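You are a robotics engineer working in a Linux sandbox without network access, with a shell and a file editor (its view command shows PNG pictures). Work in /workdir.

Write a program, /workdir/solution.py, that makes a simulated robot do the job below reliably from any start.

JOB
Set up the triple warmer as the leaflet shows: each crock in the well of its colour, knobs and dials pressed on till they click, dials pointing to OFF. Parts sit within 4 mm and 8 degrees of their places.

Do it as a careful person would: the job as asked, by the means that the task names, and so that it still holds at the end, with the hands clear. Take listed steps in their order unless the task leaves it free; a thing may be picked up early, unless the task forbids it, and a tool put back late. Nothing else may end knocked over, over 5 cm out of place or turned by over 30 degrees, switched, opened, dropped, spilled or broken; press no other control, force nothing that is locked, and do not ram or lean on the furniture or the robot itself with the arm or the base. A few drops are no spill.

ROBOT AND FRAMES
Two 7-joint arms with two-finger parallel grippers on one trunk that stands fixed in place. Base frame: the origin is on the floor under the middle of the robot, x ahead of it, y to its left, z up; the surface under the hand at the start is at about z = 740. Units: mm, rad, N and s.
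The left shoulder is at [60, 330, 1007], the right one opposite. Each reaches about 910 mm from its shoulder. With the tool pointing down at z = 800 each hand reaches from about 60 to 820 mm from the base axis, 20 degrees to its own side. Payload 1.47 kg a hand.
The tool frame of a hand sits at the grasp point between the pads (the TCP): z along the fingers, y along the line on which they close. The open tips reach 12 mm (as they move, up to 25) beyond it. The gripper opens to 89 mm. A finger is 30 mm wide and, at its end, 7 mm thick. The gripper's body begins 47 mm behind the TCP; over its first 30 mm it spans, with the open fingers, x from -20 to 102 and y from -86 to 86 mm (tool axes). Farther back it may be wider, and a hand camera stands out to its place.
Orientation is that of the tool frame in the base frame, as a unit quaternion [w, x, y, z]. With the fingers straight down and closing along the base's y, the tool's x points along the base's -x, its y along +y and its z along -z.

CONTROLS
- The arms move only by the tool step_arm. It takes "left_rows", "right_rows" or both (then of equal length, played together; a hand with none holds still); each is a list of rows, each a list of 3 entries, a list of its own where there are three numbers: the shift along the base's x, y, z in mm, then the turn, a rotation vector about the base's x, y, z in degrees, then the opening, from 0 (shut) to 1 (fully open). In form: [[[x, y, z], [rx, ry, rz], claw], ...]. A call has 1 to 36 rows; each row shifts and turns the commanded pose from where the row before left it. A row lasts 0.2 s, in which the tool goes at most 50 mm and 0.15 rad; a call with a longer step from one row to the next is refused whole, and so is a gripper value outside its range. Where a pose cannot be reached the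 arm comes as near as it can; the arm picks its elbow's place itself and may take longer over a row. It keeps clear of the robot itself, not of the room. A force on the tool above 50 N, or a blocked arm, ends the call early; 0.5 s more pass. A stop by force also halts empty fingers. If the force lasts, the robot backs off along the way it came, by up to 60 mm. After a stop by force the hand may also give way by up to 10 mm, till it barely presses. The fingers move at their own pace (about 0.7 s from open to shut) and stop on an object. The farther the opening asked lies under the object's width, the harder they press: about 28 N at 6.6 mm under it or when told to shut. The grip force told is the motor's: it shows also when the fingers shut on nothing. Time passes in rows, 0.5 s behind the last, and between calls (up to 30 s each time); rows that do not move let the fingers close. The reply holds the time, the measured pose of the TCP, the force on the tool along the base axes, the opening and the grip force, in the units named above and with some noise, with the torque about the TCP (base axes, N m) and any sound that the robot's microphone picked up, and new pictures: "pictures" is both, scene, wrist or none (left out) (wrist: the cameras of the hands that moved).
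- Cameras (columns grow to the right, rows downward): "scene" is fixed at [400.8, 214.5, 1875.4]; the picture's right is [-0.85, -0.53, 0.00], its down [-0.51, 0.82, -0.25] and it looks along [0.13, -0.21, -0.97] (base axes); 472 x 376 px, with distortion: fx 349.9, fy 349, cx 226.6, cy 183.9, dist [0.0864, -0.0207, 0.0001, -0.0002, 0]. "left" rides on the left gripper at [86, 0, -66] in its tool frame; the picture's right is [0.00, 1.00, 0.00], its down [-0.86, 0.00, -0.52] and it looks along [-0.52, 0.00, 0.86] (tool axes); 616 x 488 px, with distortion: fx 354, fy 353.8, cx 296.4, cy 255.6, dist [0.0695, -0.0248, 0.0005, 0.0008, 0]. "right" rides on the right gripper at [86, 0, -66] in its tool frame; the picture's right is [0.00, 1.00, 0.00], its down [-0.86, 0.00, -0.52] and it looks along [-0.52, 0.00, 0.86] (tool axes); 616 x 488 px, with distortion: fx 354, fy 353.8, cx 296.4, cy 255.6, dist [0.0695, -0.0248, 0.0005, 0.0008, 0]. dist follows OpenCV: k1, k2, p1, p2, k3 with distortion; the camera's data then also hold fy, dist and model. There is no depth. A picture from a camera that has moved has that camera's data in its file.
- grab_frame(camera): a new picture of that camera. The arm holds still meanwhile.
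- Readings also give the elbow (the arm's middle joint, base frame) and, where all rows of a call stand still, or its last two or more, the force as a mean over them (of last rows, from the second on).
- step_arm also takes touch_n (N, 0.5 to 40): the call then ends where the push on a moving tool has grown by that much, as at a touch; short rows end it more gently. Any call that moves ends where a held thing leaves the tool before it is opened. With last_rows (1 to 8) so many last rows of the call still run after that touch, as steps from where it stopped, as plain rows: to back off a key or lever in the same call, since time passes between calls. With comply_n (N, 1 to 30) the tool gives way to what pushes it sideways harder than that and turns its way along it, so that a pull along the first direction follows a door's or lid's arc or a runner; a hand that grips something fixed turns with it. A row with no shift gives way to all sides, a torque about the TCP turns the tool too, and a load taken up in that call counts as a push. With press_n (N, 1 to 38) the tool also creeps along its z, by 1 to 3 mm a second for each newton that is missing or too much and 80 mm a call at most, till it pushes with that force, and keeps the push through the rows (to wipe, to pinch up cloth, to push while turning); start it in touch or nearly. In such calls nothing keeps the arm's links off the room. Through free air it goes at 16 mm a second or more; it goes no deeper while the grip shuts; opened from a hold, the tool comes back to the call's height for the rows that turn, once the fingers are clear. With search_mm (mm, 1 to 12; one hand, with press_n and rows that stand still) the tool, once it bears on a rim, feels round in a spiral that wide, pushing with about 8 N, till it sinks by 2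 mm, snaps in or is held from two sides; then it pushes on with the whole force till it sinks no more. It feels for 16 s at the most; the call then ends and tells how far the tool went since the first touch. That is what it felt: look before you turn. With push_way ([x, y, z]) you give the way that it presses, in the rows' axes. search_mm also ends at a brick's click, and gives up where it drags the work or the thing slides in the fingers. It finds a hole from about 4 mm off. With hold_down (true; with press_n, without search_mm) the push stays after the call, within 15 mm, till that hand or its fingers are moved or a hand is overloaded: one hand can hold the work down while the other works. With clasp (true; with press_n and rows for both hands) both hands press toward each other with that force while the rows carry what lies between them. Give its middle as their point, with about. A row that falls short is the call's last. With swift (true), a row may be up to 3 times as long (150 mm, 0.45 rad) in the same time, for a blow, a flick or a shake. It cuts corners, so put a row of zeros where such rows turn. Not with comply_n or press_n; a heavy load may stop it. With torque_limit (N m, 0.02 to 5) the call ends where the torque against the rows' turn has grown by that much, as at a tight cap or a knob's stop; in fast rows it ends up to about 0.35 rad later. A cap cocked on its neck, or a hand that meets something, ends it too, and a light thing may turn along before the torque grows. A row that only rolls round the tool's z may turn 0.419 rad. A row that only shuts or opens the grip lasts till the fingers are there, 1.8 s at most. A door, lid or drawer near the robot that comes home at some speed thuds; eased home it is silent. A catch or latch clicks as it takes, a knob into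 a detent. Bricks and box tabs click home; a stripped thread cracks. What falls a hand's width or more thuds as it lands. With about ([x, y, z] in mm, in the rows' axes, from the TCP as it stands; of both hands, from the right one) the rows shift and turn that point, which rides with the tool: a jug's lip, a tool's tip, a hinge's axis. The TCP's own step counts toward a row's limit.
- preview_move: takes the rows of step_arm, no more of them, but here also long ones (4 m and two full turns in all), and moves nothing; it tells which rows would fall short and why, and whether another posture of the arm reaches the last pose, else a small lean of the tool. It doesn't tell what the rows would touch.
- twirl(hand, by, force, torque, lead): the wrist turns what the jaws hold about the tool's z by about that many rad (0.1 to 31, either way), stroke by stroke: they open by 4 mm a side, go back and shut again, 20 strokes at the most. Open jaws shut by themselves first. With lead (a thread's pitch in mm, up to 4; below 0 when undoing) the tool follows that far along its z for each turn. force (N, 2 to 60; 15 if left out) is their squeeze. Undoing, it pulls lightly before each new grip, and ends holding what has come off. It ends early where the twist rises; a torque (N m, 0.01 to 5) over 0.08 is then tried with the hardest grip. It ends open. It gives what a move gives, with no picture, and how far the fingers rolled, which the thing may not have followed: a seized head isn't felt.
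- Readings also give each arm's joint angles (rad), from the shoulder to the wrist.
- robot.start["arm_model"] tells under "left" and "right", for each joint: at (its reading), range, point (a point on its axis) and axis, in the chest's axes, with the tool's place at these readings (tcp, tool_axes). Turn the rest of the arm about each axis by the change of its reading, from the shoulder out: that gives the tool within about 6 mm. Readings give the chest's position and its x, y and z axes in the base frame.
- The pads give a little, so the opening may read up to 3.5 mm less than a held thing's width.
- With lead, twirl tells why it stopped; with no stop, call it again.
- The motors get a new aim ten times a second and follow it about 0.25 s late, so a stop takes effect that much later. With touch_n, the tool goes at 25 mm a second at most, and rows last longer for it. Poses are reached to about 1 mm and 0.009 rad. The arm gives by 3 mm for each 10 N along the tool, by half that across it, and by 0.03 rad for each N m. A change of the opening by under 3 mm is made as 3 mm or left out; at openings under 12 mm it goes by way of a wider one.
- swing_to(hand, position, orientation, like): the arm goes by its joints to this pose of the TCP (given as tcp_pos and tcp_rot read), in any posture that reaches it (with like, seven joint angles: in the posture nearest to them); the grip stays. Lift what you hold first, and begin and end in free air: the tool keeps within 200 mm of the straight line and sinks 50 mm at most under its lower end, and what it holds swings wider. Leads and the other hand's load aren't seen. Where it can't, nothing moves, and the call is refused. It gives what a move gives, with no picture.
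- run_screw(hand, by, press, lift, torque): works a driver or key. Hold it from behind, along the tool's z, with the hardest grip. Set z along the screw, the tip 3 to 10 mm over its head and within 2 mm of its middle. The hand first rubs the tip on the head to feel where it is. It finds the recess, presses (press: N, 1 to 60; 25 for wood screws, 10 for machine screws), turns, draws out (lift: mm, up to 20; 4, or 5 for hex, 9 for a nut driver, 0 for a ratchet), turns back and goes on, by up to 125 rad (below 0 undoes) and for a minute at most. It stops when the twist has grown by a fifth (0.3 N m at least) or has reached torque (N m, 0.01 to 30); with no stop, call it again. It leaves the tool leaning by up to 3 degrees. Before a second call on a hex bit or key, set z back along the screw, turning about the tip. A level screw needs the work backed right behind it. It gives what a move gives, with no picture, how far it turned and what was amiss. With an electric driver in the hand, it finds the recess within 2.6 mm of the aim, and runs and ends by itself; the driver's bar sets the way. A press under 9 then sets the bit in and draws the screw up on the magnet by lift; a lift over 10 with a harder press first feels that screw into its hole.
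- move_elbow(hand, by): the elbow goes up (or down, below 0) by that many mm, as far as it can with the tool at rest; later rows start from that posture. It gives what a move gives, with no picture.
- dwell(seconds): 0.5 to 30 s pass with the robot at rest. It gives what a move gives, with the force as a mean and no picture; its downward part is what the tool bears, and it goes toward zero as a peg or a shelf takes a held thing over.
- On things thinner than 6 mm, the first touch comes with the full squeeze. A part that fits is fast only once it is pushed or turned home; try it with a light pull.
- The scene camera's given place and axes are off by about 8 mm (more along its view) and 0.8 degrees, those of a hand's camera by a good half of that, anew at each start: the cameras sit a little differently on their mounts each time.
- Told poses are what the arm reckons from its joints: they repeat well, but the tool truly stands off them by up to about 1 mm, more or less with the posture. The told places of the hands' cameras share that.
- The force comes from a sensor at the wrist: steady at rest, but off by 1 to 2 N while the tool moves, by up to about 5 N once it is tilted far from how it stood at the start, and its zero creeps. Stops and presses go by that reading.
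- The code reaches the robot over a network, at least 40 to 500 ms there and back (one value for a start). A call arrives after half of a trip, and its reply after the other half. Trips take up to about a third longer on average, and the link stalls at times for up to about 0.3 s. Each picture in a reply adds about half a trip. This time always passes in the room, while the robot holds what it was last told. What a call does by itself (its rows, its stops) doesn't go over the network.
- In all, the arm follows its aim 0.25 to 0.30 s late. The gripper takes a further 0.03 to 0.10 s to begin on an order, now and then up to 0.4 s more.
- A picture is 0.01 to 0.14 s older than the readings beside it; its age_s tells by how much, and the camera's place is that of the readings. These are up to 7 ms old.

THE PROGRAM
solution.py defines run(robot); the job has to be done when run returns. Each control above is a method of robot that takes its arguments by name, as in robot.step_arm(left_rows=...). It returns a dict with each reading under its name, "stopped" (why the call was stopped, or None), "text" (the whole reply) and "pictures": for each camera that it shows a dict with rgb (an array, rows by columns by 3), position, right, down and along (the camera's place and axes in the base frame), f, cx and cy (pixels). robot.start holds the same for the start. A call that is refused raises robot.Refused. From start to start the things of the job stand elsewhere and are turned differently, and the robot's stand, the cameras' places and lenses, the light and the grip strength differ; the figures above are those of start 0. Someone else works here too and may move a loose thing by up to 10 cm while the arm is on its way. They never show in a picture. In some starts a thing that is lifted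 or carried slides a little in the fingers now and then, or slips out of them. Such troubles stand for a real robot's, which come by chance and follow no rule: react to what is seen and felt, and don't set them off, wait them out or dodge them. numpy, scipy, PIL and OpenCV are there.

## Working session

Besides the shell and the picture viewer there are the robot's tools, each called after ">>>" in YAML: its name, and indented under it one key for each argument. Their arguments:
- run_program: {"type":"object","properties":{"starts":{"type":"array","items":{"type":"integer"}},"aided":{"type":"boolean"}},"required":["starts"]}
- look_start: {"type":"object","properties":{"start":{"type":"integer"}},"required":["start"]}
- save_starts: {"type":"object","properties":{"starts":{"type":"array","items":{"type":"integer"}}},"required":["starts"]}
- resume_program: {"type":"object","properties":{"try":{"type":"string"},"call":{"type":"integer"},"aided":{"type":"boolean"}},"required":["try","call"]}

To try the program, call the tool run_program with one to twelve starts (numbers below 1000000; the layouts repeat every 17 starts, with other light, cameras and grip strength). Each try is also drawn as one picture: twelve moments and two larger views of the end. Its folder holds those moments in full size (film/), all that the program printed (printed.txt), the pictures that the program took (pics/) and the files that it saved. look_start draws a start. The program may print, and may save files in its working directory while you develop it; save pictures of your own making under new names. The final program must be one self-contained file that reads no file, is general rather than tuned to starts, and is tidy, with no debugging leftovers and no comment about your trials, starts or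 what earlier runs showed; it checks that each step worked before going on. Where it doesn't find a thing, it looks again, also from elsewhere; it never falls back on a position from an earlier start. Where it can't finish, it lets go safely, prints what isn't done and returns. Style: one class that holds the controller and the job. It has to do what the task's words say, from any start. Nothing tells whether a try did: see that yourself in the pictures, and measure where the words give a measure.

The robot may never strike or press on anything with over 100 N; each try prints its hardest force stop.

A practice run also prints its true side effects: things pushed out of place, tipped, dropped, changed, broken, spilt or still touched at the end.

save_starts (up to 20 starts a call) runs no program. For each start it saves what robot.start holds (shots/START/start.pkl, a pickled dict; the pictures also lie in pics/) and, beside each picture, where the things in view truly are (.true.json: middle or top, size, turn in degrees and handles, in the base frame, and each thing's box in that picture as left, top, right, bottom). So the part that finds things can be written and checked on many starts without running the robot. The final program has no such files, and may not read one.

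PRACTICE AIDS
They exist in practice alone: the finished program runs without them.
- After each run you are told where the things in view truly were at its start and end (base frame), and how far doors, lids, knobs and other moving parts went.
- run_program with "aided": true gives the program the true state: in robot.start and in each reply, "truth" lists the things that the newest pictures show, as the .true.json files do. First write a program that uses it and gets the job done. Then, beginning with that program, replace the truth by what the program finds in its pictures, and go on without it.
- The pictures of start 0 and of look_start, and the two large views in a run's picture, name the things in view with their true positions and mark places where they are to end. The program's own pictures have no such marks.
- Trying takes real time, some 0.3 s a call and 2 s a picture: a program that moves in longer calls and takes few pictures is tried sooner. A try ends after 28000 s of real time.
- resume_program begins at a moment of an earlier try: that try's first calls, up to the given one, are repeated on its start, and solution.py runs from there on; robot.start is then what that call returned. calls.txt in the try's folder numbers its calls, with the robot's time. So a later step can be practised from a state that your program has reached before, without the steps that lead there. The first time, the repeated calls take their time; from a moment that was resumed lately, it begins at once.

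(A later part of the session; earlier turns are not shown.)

```bash
cd /workdir; ls runs/026_start81; python dev/an.py 026 1200; grep -n -A12 "plan_seating dial" runs/026_start81/log.txt | cut -c1-220 | head -90
```

```text
calls.txt
film
film.png
log.txt
pics
printed.txt
s
solution.py
v
026_start68 #236 green-crock:cost5.3; #261 cream-crock:cost4.6; !pick_up the fingers didn't close on the lid as they should; #331 comb(lid); cpu79
026_start69 !pick_up the fingers didn't close on the lid as they should; #350 comb(lid); #442 cream-knob:3taps; #485 green-knob:2taps; cpu76
026_start70 #90 green-rest:2taps; #171 relay(dial t34 c1.7); #259 relay(dial t31 c3.3); #545 relay(cup t89 c2.4); cpu94
026_start72 #66 relay(knob t0 c3.5); #109 cream-rest:2taps; #288 cream-crock:cost4.5; #406 red-knob:3taps; cpu68
026_start74 #134 relay(dial t38 c1.4); #221 relay(dial t0 cNone); #226 relay(crock t0 c1.3); !pick_up the lid slipped out of the fingers; #370 comb(lid); #521 green-knob:2taps; #564 relay(cup t90 c5.3); REFUSED; REFUSED; cpu112
026_start75 #66 green-rest:3taps; #148 relay(dial t35 c1.5); !confirm the dial has moved; !pick_up the dial has moved; #168 comb(dial); #427 red-knob:3taps; #507 relay(knob t176 c3.6); #529 relay(knob t78 c2.3); cpu98
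026_start76 #295 comb(crock); #434 cream-knob:2taps; cpu78
026_start77 #174 relay(dial t20 c0.8); #433 cream-knob:3taps; cpu71; #506 cup:2taps
026_start78 !pick_up the rest slipped out of the fingers; #105 comb(rest); #162 relay(dial t32 c1.3); !pick_up the fingers didn't close on the lid as they should; #382 comb(lid); #565 relay(cup t89 c2.4); cpu118
026_start79 #66 relay(dial t0 c1.1); #131 red-rest:2taps; #411 relay(knob t78 c2.4); #494 green-knob:2taps; cpu74
026_start80 REFUSED; #119 red-rest:2taps; !pick_up the fingers didn't close on the dial as they should; #252 comb(dial); #319 cream-crock:cost4.7; #475 cream-knob:3taps; cpu77
026_start81 #140 relay(dial t0 cNone); #146 relay(dial t0 cNone); #152 relay(dial t0 cNone); #158 relay(dial t0 cNone); #239 relay(dial t0 c3.5); !pick_up the crock slipped out of the fingers; #333 comb(crock); #495 cream-knob:2taps; cpu129
57:262 #140 plan_seating dial<627.7 113.9 740.3 t0.0 h90> green dial ->   cpu1.5
58-262 #140 plan_relay dial<627.7 113.9 740.3 t0.0 h90> ->   cpu7.2
59-262 #140 plan_shove dial<627.7 113.9 740.3 t0.0 h90> ->   cpu0.5
60-262 #140 shove dial<627.7 113.9 740.3 t0.0 h90> -> False  cpu0.5
61-283 #146 locate dial<627.8 113.7 740.1 t0.1 h90> -> True  cpu0.8
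62:283 #146 plan_seating dial<627.8 113.7 740.1 t0.1 h90> green dial ->   cpu1.4
63-283 #146 plan_relay dial<627.8 113.7 740.1 t0.1 h90> ->   cpu7.2
64-283 #146 plan_shove dial<627.8 113.7 740.1 t0.1 h90> ->   cpu0.5
65-283 #146 shove dial<627.8 113.7 740.1 t0.1 h90> -> False  cpu0.5
66-303 #152 locate dial<627.6 113.6 740.3 t0.1 h90> -> True  cpu0.8
67:303 #152 plan_seating dial<627.6 113.6 740.3 t0.1 h90> green dial ->   cpu1.6
68-303 #152 plan_relay dial<627.6 113.6 740.3 t0.1 h90> ->   cpu7.4
69-303 #152 plan_shove dial<627.6 113.6 740.3 t0.1 h90> ->   cpu0.6
70-303 #152 shove dial<627.6 113.6 740.3 t0.1 h90> -> False  cpu0.6
71-324 #158 locate dial<627.5 113.8 740.1 t0.1 h90> -> True  cpu0.8
72:324 #158 plan_seating dial<627.5 113.8 740.1 t0.1 h90> green dial ->   cpu1.6
73-324 #158 plan_relay dial<627.5 113.8 740.1 t0.1 h90> ->   cpu8.0
74-324 #158 plan_shove dial<627.5 113.8 740.1 t0.1 h90> ->   cpu0.7
75-324 #158 shove dial<627.5 113.8 740.1 t0.1 h90> -> False  cpu0.7
76-342 #163 locate dial<555.8 279.9 749.7 t0.1 h-147> -> True  cpu0.7
77:342 #163 plan_seating dial<555.8 279.9 749.7 t0.1 h-147> green dial -> move(left c0.9 lean0 w31 sp14 pick<555.8 279.9 779.1 t179.9 h29> put<431.0 -127.4 836.9 t180.0 h-95>)  cpu0.6
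78-352 #167 confirm dial<555.6 279.7 749.6 t0.1 h-147> view55 ->   cpu0.0
79-359 #171 pick_up dial<555.6 279.7 749.6 t0.1 h-147> move(left c0.9 lean0 w31 sp14 pick<555.8 279.9 779.1 t179.9 h29> put<431.0 -127.4 836.9 t180.0 h-95>) ->   cpu0.2
80-363 #174 see_load view56 ->  held [  1.4  -0.9 -29.7] lean -0.3 roll -0.0 spin -173.5 cpu0.0
81-363 #174 track_deck view56 ->  <505.0 -9.7 807.6 t0.0 h-1> -0.78 cpu0.0
82-366 #176 see_load view57 ->  held [  2.   -1.1 -29.5] lean -0.4 roll -0.1 spin -173.8 cpu0.0
83-366 #176 track_deck view57 ->  <504.7 -9.9 807.6 t0.0 h-1> -0.77 cpu0.0
84-   #179 step_arm {'touch_n': 4} <435.5 -127.2 845.9 t179.6 h-97> F [ 0.2  0.1 -0.2] op 30.8 stopped in row 5 (left hand): the force on the tool changed  
85-   #180 step_arm {'press_n': 6, 'search_mm': 4} <434.0 -126.8 838.3 t179.2 h-96> F [-0.1  0.3  0.7] op 30.8 stopped in row 3 (left hand): it sank and bears again, or is 
86-380 #183 track_deck view58 ->  <504.7 -9.8 807.7 t0.0 h-1> -0.94 cpu0.0
87-   sits_in [view58] True [ 0.8  0.1  0.  -0.  -0.   0.5] 0.52
88-380 #183 check_seated green dial -> True  cpu0.1
89-383 #186 track_deck view59 ->  <504.9 -10.0 807.7 t0.0 h-1> -0.94 cpu0.0
--
101:414 #204 plan_seating dial<429.6 459.3 740.2 t0.4 h-141> cream dial -> move(left c2.1 lean10 w31 sp14 pick<429.3 463.2 770.5 t170.4 h94> put<438.7 -11.1 837.5 t170.0 h-36>)  cpu0.6
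102-421 #207 confirm dial<429.9 459.6 740.2 t0.4 h-141> view66 ->   cpu0.0
103-428 #211 pick_up dial<429.9 459.6 740.2 t0.4 h-141> move(left c2.1 lean10 w31 sp14 pick<429.3 463.2 770.5 t170.4 h94> put<438.7 -11.1 837.5 t170.0 h-36>) ->   cpu0.1
104-432 #214 see_load view67 ->  held [-10.5  -1.  -30.2] lean 8.7 roll -0.0 spin 126.3 cpu0.0
105-432 #214 track_deck view67 ->  <502.9 -10.0 807.8 t0.1 h-1> -0.95 cpu0.0
106-435 #216 see_load view68 ->  held [-10.2  -1.  -30.1] lean 8.9 roll -0.0 spin 127.4 cpu0.0
107-435 #216 track_deck view68 ->  <502.5 -10.6 806.7 t0.1 h-1> -0.94 cpu0.0
108-   #219 step_arm {'touch_n': 4} <438.4 -12.2 847.6 t171.3 h-38> F [-0.3  0.2  0.5] op 30.8 stopped in row 5 (left hand): the force on the tool changed  
109-   #220 step_arm {'press_n': 6, 'search_mm': 4} <437.8 -11.4 839.2 t171.0 h-38> F [ 0.1 -0.3  1.1] op 30.8 stopped in row 3 (left hand): it sank and bears again, or is 
110-446 #223 track_deck view69 ->  <502.9 -9.8 807.6 t0.1 h-1> -0.95 cpu0.0
111-   sits_in [view69] True [ 0.   0.5 -0.  -0.   0.   0.2] 0.53
112-446 #223 check_seated cream dial -> True  cpu0.1
113-450 #226 track_deck view70 ->  <503.0 -10.0 806.4 t0.1 h-1> -0.91 cpu0.0
--
123:472 #239 plan_seating dial<627.5 113.5 740.1 t0.1 h90> red dial ->   cpu1.5
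124-472 #239 plan_relay dial<627.5 113.5 740.1 t0.1 h90> -> move(left c3.5 lean0 w31 sp14 pick<634.3 115.1 771.5 t179.9 h-167> put<584.0 283.7 781.4 t180.0 h60>)  cpu2.5
125-482 #243 confirm dial<627.5 113.5 740.1 t0.1 h90> view74 ->   cpu0.0
126-490 #247 pick_up dial<627.5 113.5 740.1 t0.1 h90> move(left c3.5 lean0 w31 sp14 pick<634.3 115.1 771.5 t179.9 h-167> put<584.0 283.7 781.4 t180.0 h60>) ->   cpu0.2
127-497 #250 see_load view75 ->  held [  5.2   0.3 -30.9] lean -0.4 roll 0.1 spin -102.2 cpu0.0
128-   #252 step_arm {'touch_n': 3} <585.5 285.6 780.8 t179.5 h60> F [0.2 0.3 0.2] op 30.4 stopped in row 8 (left hand): the force on the tool changed  
129-506 #254 set_down <584.0 283.7 781.4 t180.0 h60> ->   cpu0.3
130-512 #259 locate dial<587.2 290.6 749.7 t0.1 h-43> -> True  cpu0.7
131:512 #259 plan_seating dial<587.2 290.6 749.7 t0.1 h-43> red dial -> move(left c1.0 lean0 w31 sp14 pick<587.1 290.5 779.1 t179.9 h-108> put<435.4 110.5 835.7 t179.9 h24>)  cpu0.6
132-520 #263 confirm dial<587.4 290.3 749.7 t0.1 h-43> view78 ->   cpu0.0
133-528 #267 pick_up dial<587.4 290.3 749.7 t0.1 h-43> move(left c1.0 lean0 w31 sp14 pick<587.1 290.5 779.1 t179.9 h-108> put<435.4 110.5 835.7 t179.9 h24>) ->   cpu0.2
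134-532 #269 see_load view79 ->  held [ -2.5  -0.1 -29.6] lean -0.3 roll 0.0 spin 65.5 cpu0.0
135-532 #269 track_deck view79 ->  <501.0 -9.8 806.3 t0.1 h-1> -0.89 cpu0.0
136-534 #271 see_load view80 ->  held [ -2.8  -0.4 -29.8] lean -0.1 roll 0.1 spin 65.5 cpu0.0
137-534 #271 track_deck view80 ->  <500.9 -10.1 806.5 t0.1 h-1> -0.94 cpu0.0
138-   #274 step_arm {'touch_n': 4} <436.2 112.3 838.3 t179.8 h23> F [0.2 0.2 0.5] op 30.8 stopped in row 8 (left hand): the force on the tool changed  
139-542 #277 track_deck view81 ->  <501.1 -10.0 806.3 t0.1 h-1> -0.95 cpu0.0
140-   sits_in [view81] True [-0.1  0.5  0.   0.  -0.  -0.2] 0.60
141-542 #277 check_seated red dial -> True  cpu0.1
142-545 #280 track_deck view82 ->  <501.2 -10.4 806.2 t0.1 h-1> -0.92 cpu0.0
143-   #282 step_arm {'touch_n': 3} <426.1 103.0 853.4 t171.7 h44> F [0.1 0.6 0.7] op 0.0 stopped in row 5 (left hand): the force on the tool changed  
```

```bash
cd /workdir && head -58 runs/026_start81/log.txt | cut -c1-200; sed -n 115,124p runs/026_start81/log.txt | cut -c1-200; cat runs/026_start81/printed.txt | cut -c1-300
```

```text
21 #12 find_warmer  -> <505.0 -9.8 808.0 t0.0 h-1>  cpu0.5
48 #27 calibrate_camera right ->  <504.4 -7.7 807.4 t0.0 h-0>{'right': array([-3.2,  1.2, -4.7,  0. ,  0. , -0.1])} cpu2.2
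96 #55 calibrate_camera left ->  <502.7 -8.9 807.2 t0.1 h-1>{'left': array([ 1. ,  2.7, -1.3, -0.5,  0.4,  0.2]), 'right': array([-3.2,  1.2, -4.7,  0. ,  0. , -0.1])} cpu2.6
114 #67 gets_shut_in crock<461.0 274.3 748.2 t1.7 h0> -> False  cpu0.2
114 #67 gets_shut_in crock<338.2 360.0 748.8 t1.0 h1> -> False  cpu0.3
114 #67 gets_shut_in crock<559.6 413.0 750.0 t0.8 h0> -> False  cpu0.1
114 #67 gets_shut_in lid<327.0 -389.0 749.2 t0.9 h-0> -> False  cpu0.1
114 #67 gets_shut_in lid<462.1 -519.1 744.2 t6.0 h-0> -> False  cpu0.1
114 #67 gets_shut_in lid<649.5 -454.9 744.7 t6.5 h0> -> False  cpu0.1
114 #67 gets_shut_in rest<317.9 106.1 744.7 t0.5 h-2> -> False  cpu0.5
114 #67 gets_shut_in rest<317.3 22.0 751.0 t2.0 h-2> -> False  cpu0.4
114 #67 gets_shut_in rest<314.8 -62.4 748.0 t2.9 h-1> -> False  cpu0.4
114 #67 gets_shut_in knob<423.3 -359.4 748.2 t1.0 h0> -> False  cpu0.4
114 #67 gets_shut_in dial<429.2 460.1 740.3 t3.3 h0> -> False  cpu0.7
114 #67 gets_shut_in knob<441.4 -295.9 748.3 t0.6 h-0> -> False  cpu0.4
114 #67 gets_shut_in cup<281.9 -179.6 749.3 t0.8 h0> -> False  cpu0.7
114 #67 gets_shut_in dial<628.6 110.9 738.7 t9.3 h-0> -> False  cpu3.2
114 #67 gets_shut_in dial<557.7 279.5 748.8 t5.9 h-0> -> False  cpu0.6
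114 #67 gets_shut_in knob<520.7 -256.8 748.6 t0.3 h-0> -> False  cpu0.4
151 #72 locate rest<318.7 -64.5 748.9 t0.0 h-3> -> True  cpu0.4
151 #72 plan_seating rest<318.7 -64.5 748.9 t0.0 h-3> green rest -> move(right c0.1 lean0 w54 sp14 pick<318.7 -64.5 829.7 t180.0 h-3> put<581.9 -130.1 867.8 t179.9 h-1>)  cpu0.3
157 #75 confirm rest<318.1 -64.3 748.8 t0.1 h-1> view29 ->   cpu0.0
165 #79 pick_up rest<318.1 -64.3 748.8 t0.1 h-1> move(right c0.1 lean0 w54 sp14 pick<318.7 -64.5 829.7 t180.0 h-3> put<581.9 -130.1 867.8 t179.9 h-1>) ->   cpu0.1
167 #81 see_load view30 ->  held [ -0.9  -0.8 -81.3] lean 0.5 roll 0.6 spin -0.3 cpu0.0
167 #81 track_deck view30 ->  <504.6 -7.1 808.0 t0.1 h-0> -0.24 cpu0.0
170 #83 see_load view31 ->  held [ -1.   -0.5 -81.9] lean 0.7 roll 0.3 spin -0.2 cpu0.0
170 #83 track_deck view31 ->  <504.7 -7.2 808.0 t0.0 h-0> -0.22 cpu0.0
   #86 step_arm {'touch_n': 4} <584.8 -127.3 868.4 t179.2 h-0> F [-0.4  0.3 -0.2] op 54.0 stopped in row 13 (right hand): the force on the tool change 
179 #89 track_deck view32 ->  <504.7 -7.2 807.9 t0.0 h-0> -0.20 cpu0.0
   sits_in [view32] True [-0.2  0.2 -0.1 -0.1  0.2 -0.1] 0.68
179 #89 check_seated green rest -> True  cpu0.1
187 #94 locate rest<319.2 19.5 749.9 t0.0 h-1> -> True  cpu0.4
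187 #94 plan_seating rest<319.2 19.5 749.9 t0.0 h-1> cream rest -> move(right c0.0 lean0 w54 sp14 pick<319.2 19.5 830.7 t180.0 h-1> put<585.7 -7.5 868.7 t180.0 h-0>)  cpu0.3
193 #97 confirm rest<319.7 20.0 749.8 t0.1 h-2> view35 ->   cpu0.0
202 #101 pick_up rest<319.7 20.0 749.8 t0.1 h-2> move(right c0.0 lean0 w54 sp14 pick<319.2 19.5 830.7 t180.0 h-1> put<585.7 -7.5 868.7 t180.0 h-0>) ->   cpu0.1
204 #103 see_load view36 ->  held [ -0.2   0.3 -80.6] lean 0.5 roll -0.5 spin 0.2 cpu0.0
204 #103 track_deck view36 ->  <504.1 -7.4 807.8 t0.0 h-0> -0.20 cpu0.0
207 #105 see_load view37 ->  held [ -0.9   0.4 -81.5] lean 0.8 roll -0.5 spin 0.2 cpu0.0
207 #105 track_deck view37 ->  <504.3 -7.4 807.8 t0.0 h-0> -0.23 cpu0.0
   #108 step_arm {'touch_n': 4} <585.1 -7.2 871.4 t179.2 h-1> F [-0.8 -0.1 -0.5] op 54.0 stopped in row 11 (right hand): the force on the tool change 
216 #111 track_deck view38 ->  <504.1 -7.4 807.7 t0.0 h-0> -0.20 cpu0.0
   sits_in [view38] True [ 0.1  0.3 -0.2  0.1  0.2 -0. ] 0.72
216 #111 check_seated cream rest -> True  cpu0.1
224 #116 locate rest<319.8 104.1 748.5 t0.0 h178> -> True  cpu0.4
224 #116 plan_seating rest<319.8 104.1 748.5 t0.0 h178> red rest -> move(left c0.1 lean-10 w54 sp14 pick<321.3 104.0 829.1 t170.0 h-2> put<587.1 112.3 868.4 t170.0 h-0>)  cpu0.4
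228 #119 confirm rest<319.3 104.1 748.4 t0.1 h178> view41 ->   cpu0.0
237 #123 pick_up rest<319.3 104.1 748.4 t0.1 h178> move(left c0.1 lean-10 w54 sp14 pick<321.3 104.0 829.1 t170.0 h-2> put<587.1 112.3 868.4 t170.0 h-0>) ->   cpu0.1
239 #125 see_load view42 ->  held [ 11.2  -0.6 -79.4] lean -9.4 roll 0.1 spin -180.0 cpu0.0
239 #125 track_deck view42 ->  <501.6 -8.2 807.9 t0.0 h-1> -0.72 cpu0.0
242 #127 see_load view43 ->  held [ 11.6  -0.4 -78.7] lean -9.2 roll -0.1 spin -180.0 cpu0.0
242 #127 track_deck view43 ->  <501.6 -8.6 807.8 t0.0 h-1> -0.83 cpu0.0
   #130 step_arm {'touch_n': 4} <585.2 110.4 867.1 t170.8 h-1> F [-0.9  0.9  0.1] op 54.0 stopped in row 13 (left hand): the force on the tool changed 
250 #133 track_deck view44 ->  <501.7 -8.4 807.6 t0.0 h-1> -0.79 cpu0.0
   sits_in [view44] True [   0.1   -0.2   -0.3    0.     0.4 -179.9] 0.63
250 #133 check_seated red rest -> True  cpu0.1
262 #140 locate dial<627.7 113.9 740.3 t0.0 h90> -> True  cpu0.8
262 #140 plan_seating dial<627.7 113.9 740.3 t0.0 h90> green dial ->   cpu1.5
262 #140 plan_relay dial<627.7 113.9 740.3 t0.0 h90> ->   cpu7.2
   #229 step_arm {'press_n': 12, 'comply_n': 2} <426.4 -17.3 853.2 t172.6 h44> F [-1.3  1.8 11.6] op 0.0  
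   #230 step_arm {'press_n': 20, 'comply_n': 2} <426.1 -17.4 852.6 t173.1 h44> F [-1.   1.4 18.5] op 0.0  
   #231 step_arm {'press_n': 28, 'comply_n': 2} <425.4 -17.3 851.3 t174.2 h44> F [-1.4 -0.1 25.1] op 0.0  ['heard: snap']
462 #232 press_home cream dial ->   cpu0.1
462 #233 track_deck view71 ->  <502.5 -10.6 806.2 t0.1 h-1> -0.91 cpu0.0
   sits_in [view71] True [-0.4  0.1  0.   0.  -0.   0.2] 0.54
462 #233 check_seated cream dial -> True  cpu0.1
472 #239 locate dial<627.5 113.5 740.1 t0.1 h90> -> True  cpu0.8
472 #239 plan_seating dial<627.5 113.5 740.1 t0.1 h90> red dial ->   cpu1.5
472 #239 plan_relay dial<627.5 113.5 740.1 t0.1 h90> -> move(left c3.5 lean0 w31 sp14 pick<634.3 115.1 771.5 t179.9 h-167> put<584.0 283.7 781.4 t180.0 h60>)  cpu2.5
Setback: there is no way to take the dial
Setback: there is no way to take the dial
Setback: there is no way to take the dial
Setback: there is no way to take the dial
Setback: the crock slipped out of the fingers
The warmer is set up.
```

View /workdir/runs/026_start81/film.png

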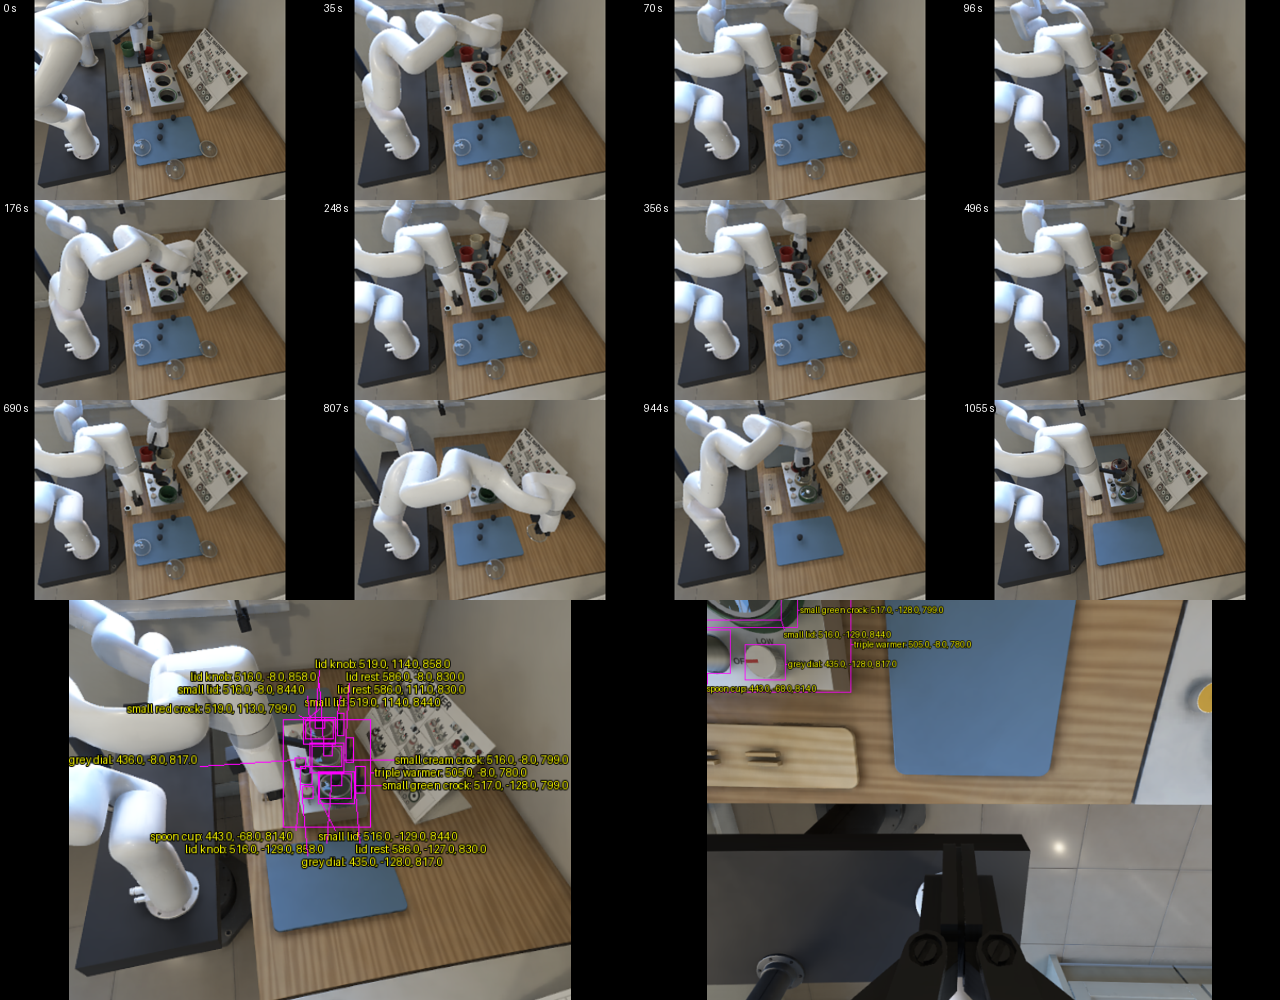

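```bash
cd /workdir && cat dev/q40.py; cat dev/ps.py; cat src/c_models.py
```

```text
# why no shove: run, kind, tilt, deck x, y, axis
exec(open('dev/ld.py').read())
import inspect
def case(run,kind,tilt,x,y,ax):
    for f in sorted(glob.glob('runs/02[1-3]_%s/s/0*.pkl'%run)):
        d=pickle.load(open(f,'rb')); s=next((s for s in d['seats'] if not s.done),None)
        if s and s.kind==kind and s.part is None and all(p.lost_at is None for p in d['parts']): break
    w=restore(f.split('/')[1],int(f[-8:-4])); seat=next(s for s in w.seats if not s.done); part=w.parts_for(seat)[0]
    c=spot(w.deck,x,y); part.pose=shift(c[0],c[1],740)@stance(kind,tilt,ax)
    def tr(fr,ev,arg):
        if fr.f_code.co_name!='plan_shove': return
        def loc(fr,ev,arg):
            if ev=='return': L.update(fr.f_locals)
            return loc
        return loc
    L={}; sys.settrace(tr); r=w.plan_shove(part); sys.settrace(None)
    print(run,kind,x,y,r and r.goal,'gaps0',L['gaps'][0,0],'gains',L['gains'].max(1).round(),'free',L['free'].sum(1),sep=' ')
case('start66','dial',90,-122,166,71); case('start65','knob',82,-3,-205,18); case('start56','knob',82,-9,-204,146); case('start62','dial',90,117,154,-31); case('start54','knob',82,117,33,-139)
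# planning simulator: python dev/ps.py kind tilt n where(table|deck) [seed]
exec(open('dev/ld.py').read())
import os
kind,tilt,n,where=sys.argv[1],float(sys.argv[2]),int(sys.argv[3]),sys.argv[4]
rng=np.random.default_rng(int(sys.argv[5]) if len(sys.argv)>5 else 0)
def states(kind):
    out=[]
    for f in sorted(glob.glob('runs/019*/s/0*.pkl')+glob.glob('runs/02[1-9]*/s/0*.pkl')):
        d=pickle.load(open(f,'rb')); s=next((s for s in d['seats'] if not s.done),None)
        if s and s.kind==kind and s.part is None and all(p.lost_at is None for p in d['parts']) and len(d['parts'])==16: out.append((f.split('/')[1],int(f[-8:-4])))
    return out
S=states(kind); res=[]
def fd(p): return '(%d %d %d t%d)'%(*spot(p),tilt_of(p))
while len(res)<n:
    run,call=S[rng.integers(len(S))]; w=restore(run,call)
    if w.board is not None: w.ridges=[(w.board @ shift(x, y), RIDGE_SOLID) for x in (-6.5, 6.5) for y in HOLDERS]
    for p in w.parts: p.tries=0; p.places=[]
    seat=next(s for s in w.seats if not s.done); part=w.parts_for(seat)[0]
    for _ in range(2000):
        f=rng.random(); c=(1-f)*spot(part.pose)+f*spot(w.seat_pose(seat))+rng.normal(0,60,3)
        if os.environ.get('NEAR') and not 0<WARMER_BLOCK(spot(inverse(w.deck),*c)*[1,1,0]-[0,0,30])<SHAPES[kind].radius+20: continue
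        lv_=w.floor_levels(c,SHAPES[kind].radius*.5); z=lv_.max()
        if (z>800)!=(where=='deck') or len(lv_)>1: continue
        pose=shift(c[0],c[1],z)@turn('z',rng.random()*360)@stance(kind,tilt,0); h=carry(pose,SHAPES[kind].hull)
        if clearance(h,np.zeros(len(h)),w.screens(part)+w.floors+w.fixtures)>-.6: break
    else: continue
    part.pose=pose; loc=spot(inverse(w.deck),*middle_of(kind,pose)); txt='%s deck(%d %d) ax%d '%(run[4:],loc[0],loc[1],heading(pose[:3,2])); ok=0; t=time.time()
    for k in range(1,7):
        m=w.plan_seating(part,seat)
        if m: txt+='SEAT %s c%.1f w%d tl%d>%d'%(m.hand[0],m.cost,m.grip.width,180-tilt_of(m.pick),180-tilt_of(m.put)); ok=k; break
        m=w.plan_relay(part)
        if not m:
            s=None if w.on_warmer(part) else w.plan_shove(part)
            if not s: txt+='STUCK'; break
            o=s.goal-middle_of(kind,part.pose); part.pose=shift(*o)@part.pose; txt+='{shove %d %d}'%tuple(o[:2]); continue
        part.pose=m.put@inverse(m.pick)@part.pose; part.places.append(spot(part.pose))
        txt+='[%s c%.1f w%d tl%d>%d]%s '%(m.hand[0],m.cost,m.grip.width,180-tilt_of(m.pick),180-tilt_of(m.put),fd(part.pose))
        t0=tilt_of(part.pose)
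        if kind!='rest':
            t1=0 if t0<30 else RESTING_TILTS[kind][-2] if kind in('knob','cup','dial') else t0
            part.pose=shift(*middle_of(kind,part.pose)[:2],w.floor_levels(spot(part.pose),1).max())@stance(kind,t1,heading(part.pose[:3,2]) if t1 else 0)
    res.append(ok)
    if not ok or ok>2+(tilt>150) or os.environ.get('V'): print(txt,'%.0fs'%(time.time()-t))
print(kind,tilt,where,'moves',np.bincount(res))
# ---------------------------------------------------------------------------------------------
# The warmer.  Its frame lies in the middle of the deck, x toward the slots, y toward OFF.
# ---------------------------------------------------------------------------------------------

TABLE_Z, DECK_HEIGHT = 740.0, 68.0
STATIONS = {"red": 120.0, "cream": 0.0, "green": -120.0}
WELL_X, SLOT_X, SHAFT_X, POCKET = 13.0, 81.0, -69.0, (-62.5, -60.0)
RING = joined([circle(54.45), circle(44.9)])
DECK = joined(
    [circle(radius, 0, WELL_X, y) for y in STATIONS.values() for radius in (54.45, 44.9)]
    + [line((SLOT_X + x, y - 15, 0), (SLOT_X + x, y + 15, 0)) for y in STATIONS.values() for x in (-6.8, 6.8)]
    + [line((x, -183, 0), (x, 183, 0), 6) for x in (-95, 95)]
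    + [line((-93, y, 0), (93, y, 0), 6) for y in (-185, 185)]
    + [circle(17.8, 0, *POCKET)])
WARMER_BLOCK = box((-95, 95), (-185, 185), (-DECK_HEIGHT, 0))
WELL_DEPTH, SLOT_DEPTH, POCKET_DEPTH, SHAFT_HEIGHT = 46.0, 20.0, 25.0, 12.0


def warmer_solid(points):
    x, y, z = np.moveaxis(points, -1, 0)
    aside = y - STATIONS["red"] * np.clip(np.round(y / STATIONS["red"]), -1, 1)
    hollows = (np.maximum(np.hypot(x - WELL_X, aside) - 44.9, -WELL_DEPTH - z),
               np.maximum(np.maximum(np.abs(x - SLOT_X) - 3.5, np.abs(aside) - 15.5), -SLOT_DEPTH - z),
               np.maximum(np.hypot(x - POCKET[0], y - POCKET[1]) - 17.8, -POCKET_DEPTH - z))
    shafts = bounded(np.hypot(x - SHAFT_X, aside) - 2.8, np.abs(z) - SHAFT_HEIGHT)
    return np.minimum(np.maximum(WARMER_BLOCK(points), -np.minimum.reduce(hollows)), shafts)


def deck_outline(eye):
    return DECK


def locate_deck(view):
    """The warmer's rough frame from its three coloured rings, or None."""
    cell = 2.0
    grid = plan_grid((600, 0, TABLE_Z + DECK_HEIGHT), (350, 480), cell)
    rings = maximum_filter(plan_support(*plan_edges(view, grid), RING, cell)[0], 3)
    options = []
    for yaw in range(-40, 41):
        step = np.int32(np.round(spot(turn("z", yaw), y=STATIONS["red"])[:2] / cell))
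        row = (np.roll(rings, step, (0, 1)) + rings + np.roll(rings, -step, (0, 1))) / 3
        best = np.unravel_index(row.argmax(), row.shape)
        options.append((row[best], shift(*grid[best]) @ turn("z", yaw) @ shift(-WELL_X)))
    score, frame = max(options, key=lambda option: option[0])
    red, green = (colour_at([view], carry(frame, circle(50, 0, WELL_X, STATIONS[name])[0]))
                  for name in ("red", "green"))
    if score < 0.4 or red is None or green is None:
        return None
    return frame if redness(red) > redness(green) + 0.4 else None


def calibrate(frame, views):
    """Fits the deck and the camera's error on its mount together; returns both, and their support."""
    stiffness = np.diag(1 / np.square([30, 30, 3, 0.05, 0.05, 5, 5, 5, 5, 0.5, 0.5, 0.5]))
    step = np.zeros(12)
    for reach in (16, 14, 12, 10, 8, 6, 4, 3, 2, 2, 2):
        current, mount = frame @ twist(step[:6]), twist(step[6:])
        rates, misses, weights = [], [], []
        for view in views:
            view.eye = view.told @ mount
            points, tangents = placed(current, DECK)
            found, normals, weight = find_edges(view, points, tangents, reach)
            rates.append(np.c_[pixel_rates(view, points, normals, current),
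                               -pixel_rates(view, points, normals, view.eye)])
            misses.append(np.sum((found - project(view, points)) * normals, 1))
            weights.append(0.2 * weight)
        step += robust_step(np.vstack(rates), np.hstack(misses), np.hstack(weights), reach, stiffness, step)
    frame, mount = frame @ twist(step[:6]), twist(step[6:])
    for view in views:
        mount_camera(view, mount)
    return Record(deck=frame, mount=mount, support=support(deck_outline, frame, views))
```

```bash
cd /workdir && sed -n 95,248p src/a_geometry.py
```

```text
def box(*limits):
    middle, half = np.mean(limits, 1), np.ptp(limits, axis=1) / 2
    return lambda points: bounded(*np.moveaxis(np.abs(points - middle) - half, -1, 0))


def polygon_field(corners, cell=0.25, border=40):
    """Signed distance to a polygon, as a function of its two coordinates."""
    low, high = corners.min(0) - border, corners.max(0) + border
    inside = np.zeros(np.int32((high - low) / cell) + 2, np.uint8)
    cv2.fillPoly(inside, [np.int32(np.round((corners - low) / cell))[:, ::-1]], 1)
    table = cell * (cv2.distanceTransform(1 - inside, cv2.DIST_L2, 5) - cv2.distanceTransform(inside, cv2.DIST_L2, 5))

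    def field(a, b):
        near_a, near_b = np.clip(a, low[0], high[0]), np.clip(b, low[1], high[1])
        row, column = np.int32((near_a - low[0]) / cell + 0.5), np.int32((near_b - low[1]) / cell + 0.5)
        return table[row, column] + np.maximum(np.abs(a - near_a), np.abs(b - near_b))
    return field


def clearance(centres, radii, obstacles, enough=30.0):
    """Least gap between each set of balls and the obstacles."""
    gaps = np.full(centres.shape[:-2], enough)
    if not centres.size:
        return gaps
    flat = centres.reshape(-1, *centres.shape[-2:])
    middles = flat.mean(0)
    spreads = np.linalg.norm(flat - middles, axis=-1).max(0) + radii + enough
    for pose, solid in obstacles:
        into = inverse(pose)
        near = solid(carry(into, middles)) < spreads
        if near.any():
            gaps = np.minimum(gaps, (solid(carry(into, centres[..., near, :])) - radii[near]).min(-1))
    return gaps


def sight_lines(points, eye, length):
    return points[:, None] + np.arange(1.0, length, 2.5)[:, None] * unit(eye - points)[:, None]


def in_sight(points, eye, screens):
    """Which points no obstacle hides from an eye."""
    if not screens or not len(points):
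        return np.ones(len(points), bool)
    return clearance(sight_lines(points, eye, 150), np.zeros(60), screens, 1.0) > -0.2


# ---------------------------------------------------------------------------------------------
# The arms and grippers
# ---------------------------------------------------------------------------------------------

HANDS = ("left", "right")
SIDE = {"left": 1, "right": -1}
SHOULDER = {hand: np.array([60.0, 330.0 * side, 1007.0]) for hand, side in SIDE.items()}
UPPER_ARM, FOREARM = np.array([52.5, 0.0, 293.0]), np.array([-77.5, 0.0, 342.5])
WRIST_OFFSET, WRIST_TO_TCP = 76.0, 247.0
UPWARD_STRAIN = 2.0
FULL_OPENING = 89.0
CAMERA_AT = np.array([86.0, 0.0, -66.0])
POINT_DOWN = turn("x", 180)


def joint_signs(hand):
    """The left arm's rolling joints count the other way round."""
    return np.where(np.arange(7) % 2, 1, -SIDE[hand])


def arm_frames(hand, joints):
    """Frames of the elbow, the wrist and the tool at these joint angles."""
    q = np.moveaxis(np.degrees(joints * joint_signs(hand)), -1, 0)
    elbow = shift(*SHOULDER[hand]) @ turn("z", q[0]) @ turn("y", q[1]) @ turn("z", q[2]) @ shift(*UPPER_ARM)
    wrist = elbow @ turn("y", q[3]) @ shift(*FOREARM) @ turn("z", q[4]) @ turn("y", q[5])
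    return elbow, wrist, wrist @ shift(-WRIST_OFFSET, 0, WRIST_TO_TCP) @ turn("z", q[6] + 180)


def posture(hand, tools):
    """Joint angles that reach tool poses with the elbow upright, and the strain of each.

    The strain grows toward full stretch, joint limits and the straight wrist; it is infinite
    where the pose is out of comfortable reach.  The wrist is bent upward only where nothing else serves.
    """
    joints, strain = bent_posture(hand, tools.reshape(-1, 4, 4), 1)
    others = np.flatnonzero(np.isinf(strain) & (tools[..., 2, 2].ravel() > -0.9))
    if len(others):
        upward, extra = bent_posture(hand, tools.reshape(-1, 4, 4)[others], -1)
        others, upward, extra = (values[np.isfinite(extra)] for values in (others, upward, extra))
        joints[others], strain[others] = upward, extra + UPWARD_STRAIN
    return joints.reshape(tools.shape[:-2] + (7,)), strain.reshape(tools.shape[:-2])


def bent_posture(hand, tools, way):
    """Like posture, with the wrist bent downward (1) or upward (-1)."""
    upper, fore = np.linalg.norm(UPPER_ARM), np.linalg.norm(FOREARM)
    upper_lean, fore_lean = np.arctan2(UPPER_ARM[0], UPPER_ARM[2]), np.arctan2(FOREARM[0], FOREARM[2])
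    flange = tools @ turn("z", 180)
    root = spot(tools, z=-WRIST_TO_TCP) - SHOULDER[hand]
    inward = -np.einsum("...ij,...i->...j", flange[..., :2, :2], root[..., :2])
    q7 = np.arctan2(-inward[..., 1], inward[..., 0])
    for _ in range(10):
        offset = np.cos(q7)[..., None] * flange[..., :3, 0] - np.sin(q7)[..., None] * flange[..., :3, 1]
        wrist = root + WRIST_OFFSET * offset
        out, stretch = np.hypot(wrist[..., 0], wrist[..., 1]), np.linalg.norm(wrist, axis=-1)
        bend = np.arccos(np.clip((stretch ** 2 - upper ** 2 - fore ** 2) / (2 * upper * fore), -1, 1))
        q1 = np.arctan2(wrist[..., 1], wrist[..., 0])
        q2 = (np.arctan2(out, wrist[..., 2]) - upper_lean
              - np.arctan2(fore * np.sin(bend), upper + fore * np.cos(bend)))
        q4 = bend + upper_lean - fore_lean
        rest = turn("y", -np.degrees(q2 + q4)) @ turn("z", -np.degrees(q1)) @ flange
        q5 = np.arctan2(way * rest[..., 1, 2], way * rest[..., 0, 2])
        q6 = way * np.arccos(np.clip(rest[..., 2, 2], -1, 1))
        last, q7 = q7, np.arctan2(way * rest[..., 2, 1], -way * rest[..., 2, 0])
    loads = np.array([(stretch - 560) / 80, (0.8 - np.abs(q6)) / 0.45, (q6 - 2.0) / 0.6, (-1.1 - q6) / 0.4,
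                      (np.abs(q7) - 1.6) / 1.2, (np.abs(q5) - 0.9) / 0.8, (q4 - 2.5) / 0.4, (230 - out) / 110,
                      (np.abs(q1) - 1.0) / 0.5])
    reached = (loads.max(0) < 1) & (np.abs(q7 - last) < 0.01)
    strain = np.where(reached, (np.maximum(loads, 0) ** 2).sum(0), np.inf)
    return np.stack([q1, q2, 0 * q1, q4, q5, q6, q7], -1) * joint_signs(hand), strain


def arm_balls(hand, joints):
    """Centres and radii of balls that cover the arm; its housings bulge to the outer side."""
    elbow, wrist, tool = arm_frames(hand, joints)
    fore = [spot(elbow) + part * (spot(wrist) - spot(elbow)) for part in (0.25, 0.5, 0.75)]
    bulge = spot(wrist, y=58 * SIDE[hand])
    centres = [spot(elbow, x=-UPPER_ARM[0]), spot(elbow), *fore, spot(wrist), spot(tool, z=-WRIST_TO_TCP),
               spot(elbow, y=72 * SIDE[hand]), bulge, bulge - 70 * unit(spot(wrist) - spot(elbow))]
    return np.stack(centres, -2), np.array([62.0, 66, 66, 60, 55, 62, 46, 56, 45, 42])


def tip_reach(opening):
    """How far the fingertips stand beyond the TCP; they move on an arc."""
    return np.sqrt(55.0 ** 2 - (opening / 2 - 9) ** 2) - 30.2


def finger_balls(opening):
    """Rows of centre and radius, in the tool frame."""
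    half, tip = opening / 2, tip_reach(opening)
    balls = [(x, half + y, tip, 0) for x in (-15, 0, 15) for y in (0, 7)]
    balls += [(x, half + 3.5, tip - z, 3.5) for x in (-11.5, 0, 11.5) for z in (3.5, 12, 22, 32)]
    balls += [(x, half + 7, tip - z, 6.5) for x in (-4, 4) for z in (16, 26, 36)]
    balls += [(0, half + y, tip - z, 10) for y, z in ((11, 47), (22, 55), (34, 62), (45, 69))]
    return np.array([(x, side * y, z, r) for x, y, z, r in balls for side in (1, -1)])


GRIPPER_BODY = np.array(
    [(x, y, -58, 13) for x in (-11, 11) for y in (-40, -20, 0, 20, 40)]
    + [(0, y, -92, 31) for y in (-24, 0, 24)] + [(0, y, -130, 39) for y in (-12, 12)]
    + [(0, 0, -170, 52), (0, 0, -205, 44), (-44, 0, -93, 25), (-44, 0, -108, 22),
       (93, 0, -80, 21), (70, 0, -98, 10), (50, 0, -112, 10)], float)


def gripper_balls(opening):
    return np.vstack([finger_balls(opening), GRIPPER_BODY])
```

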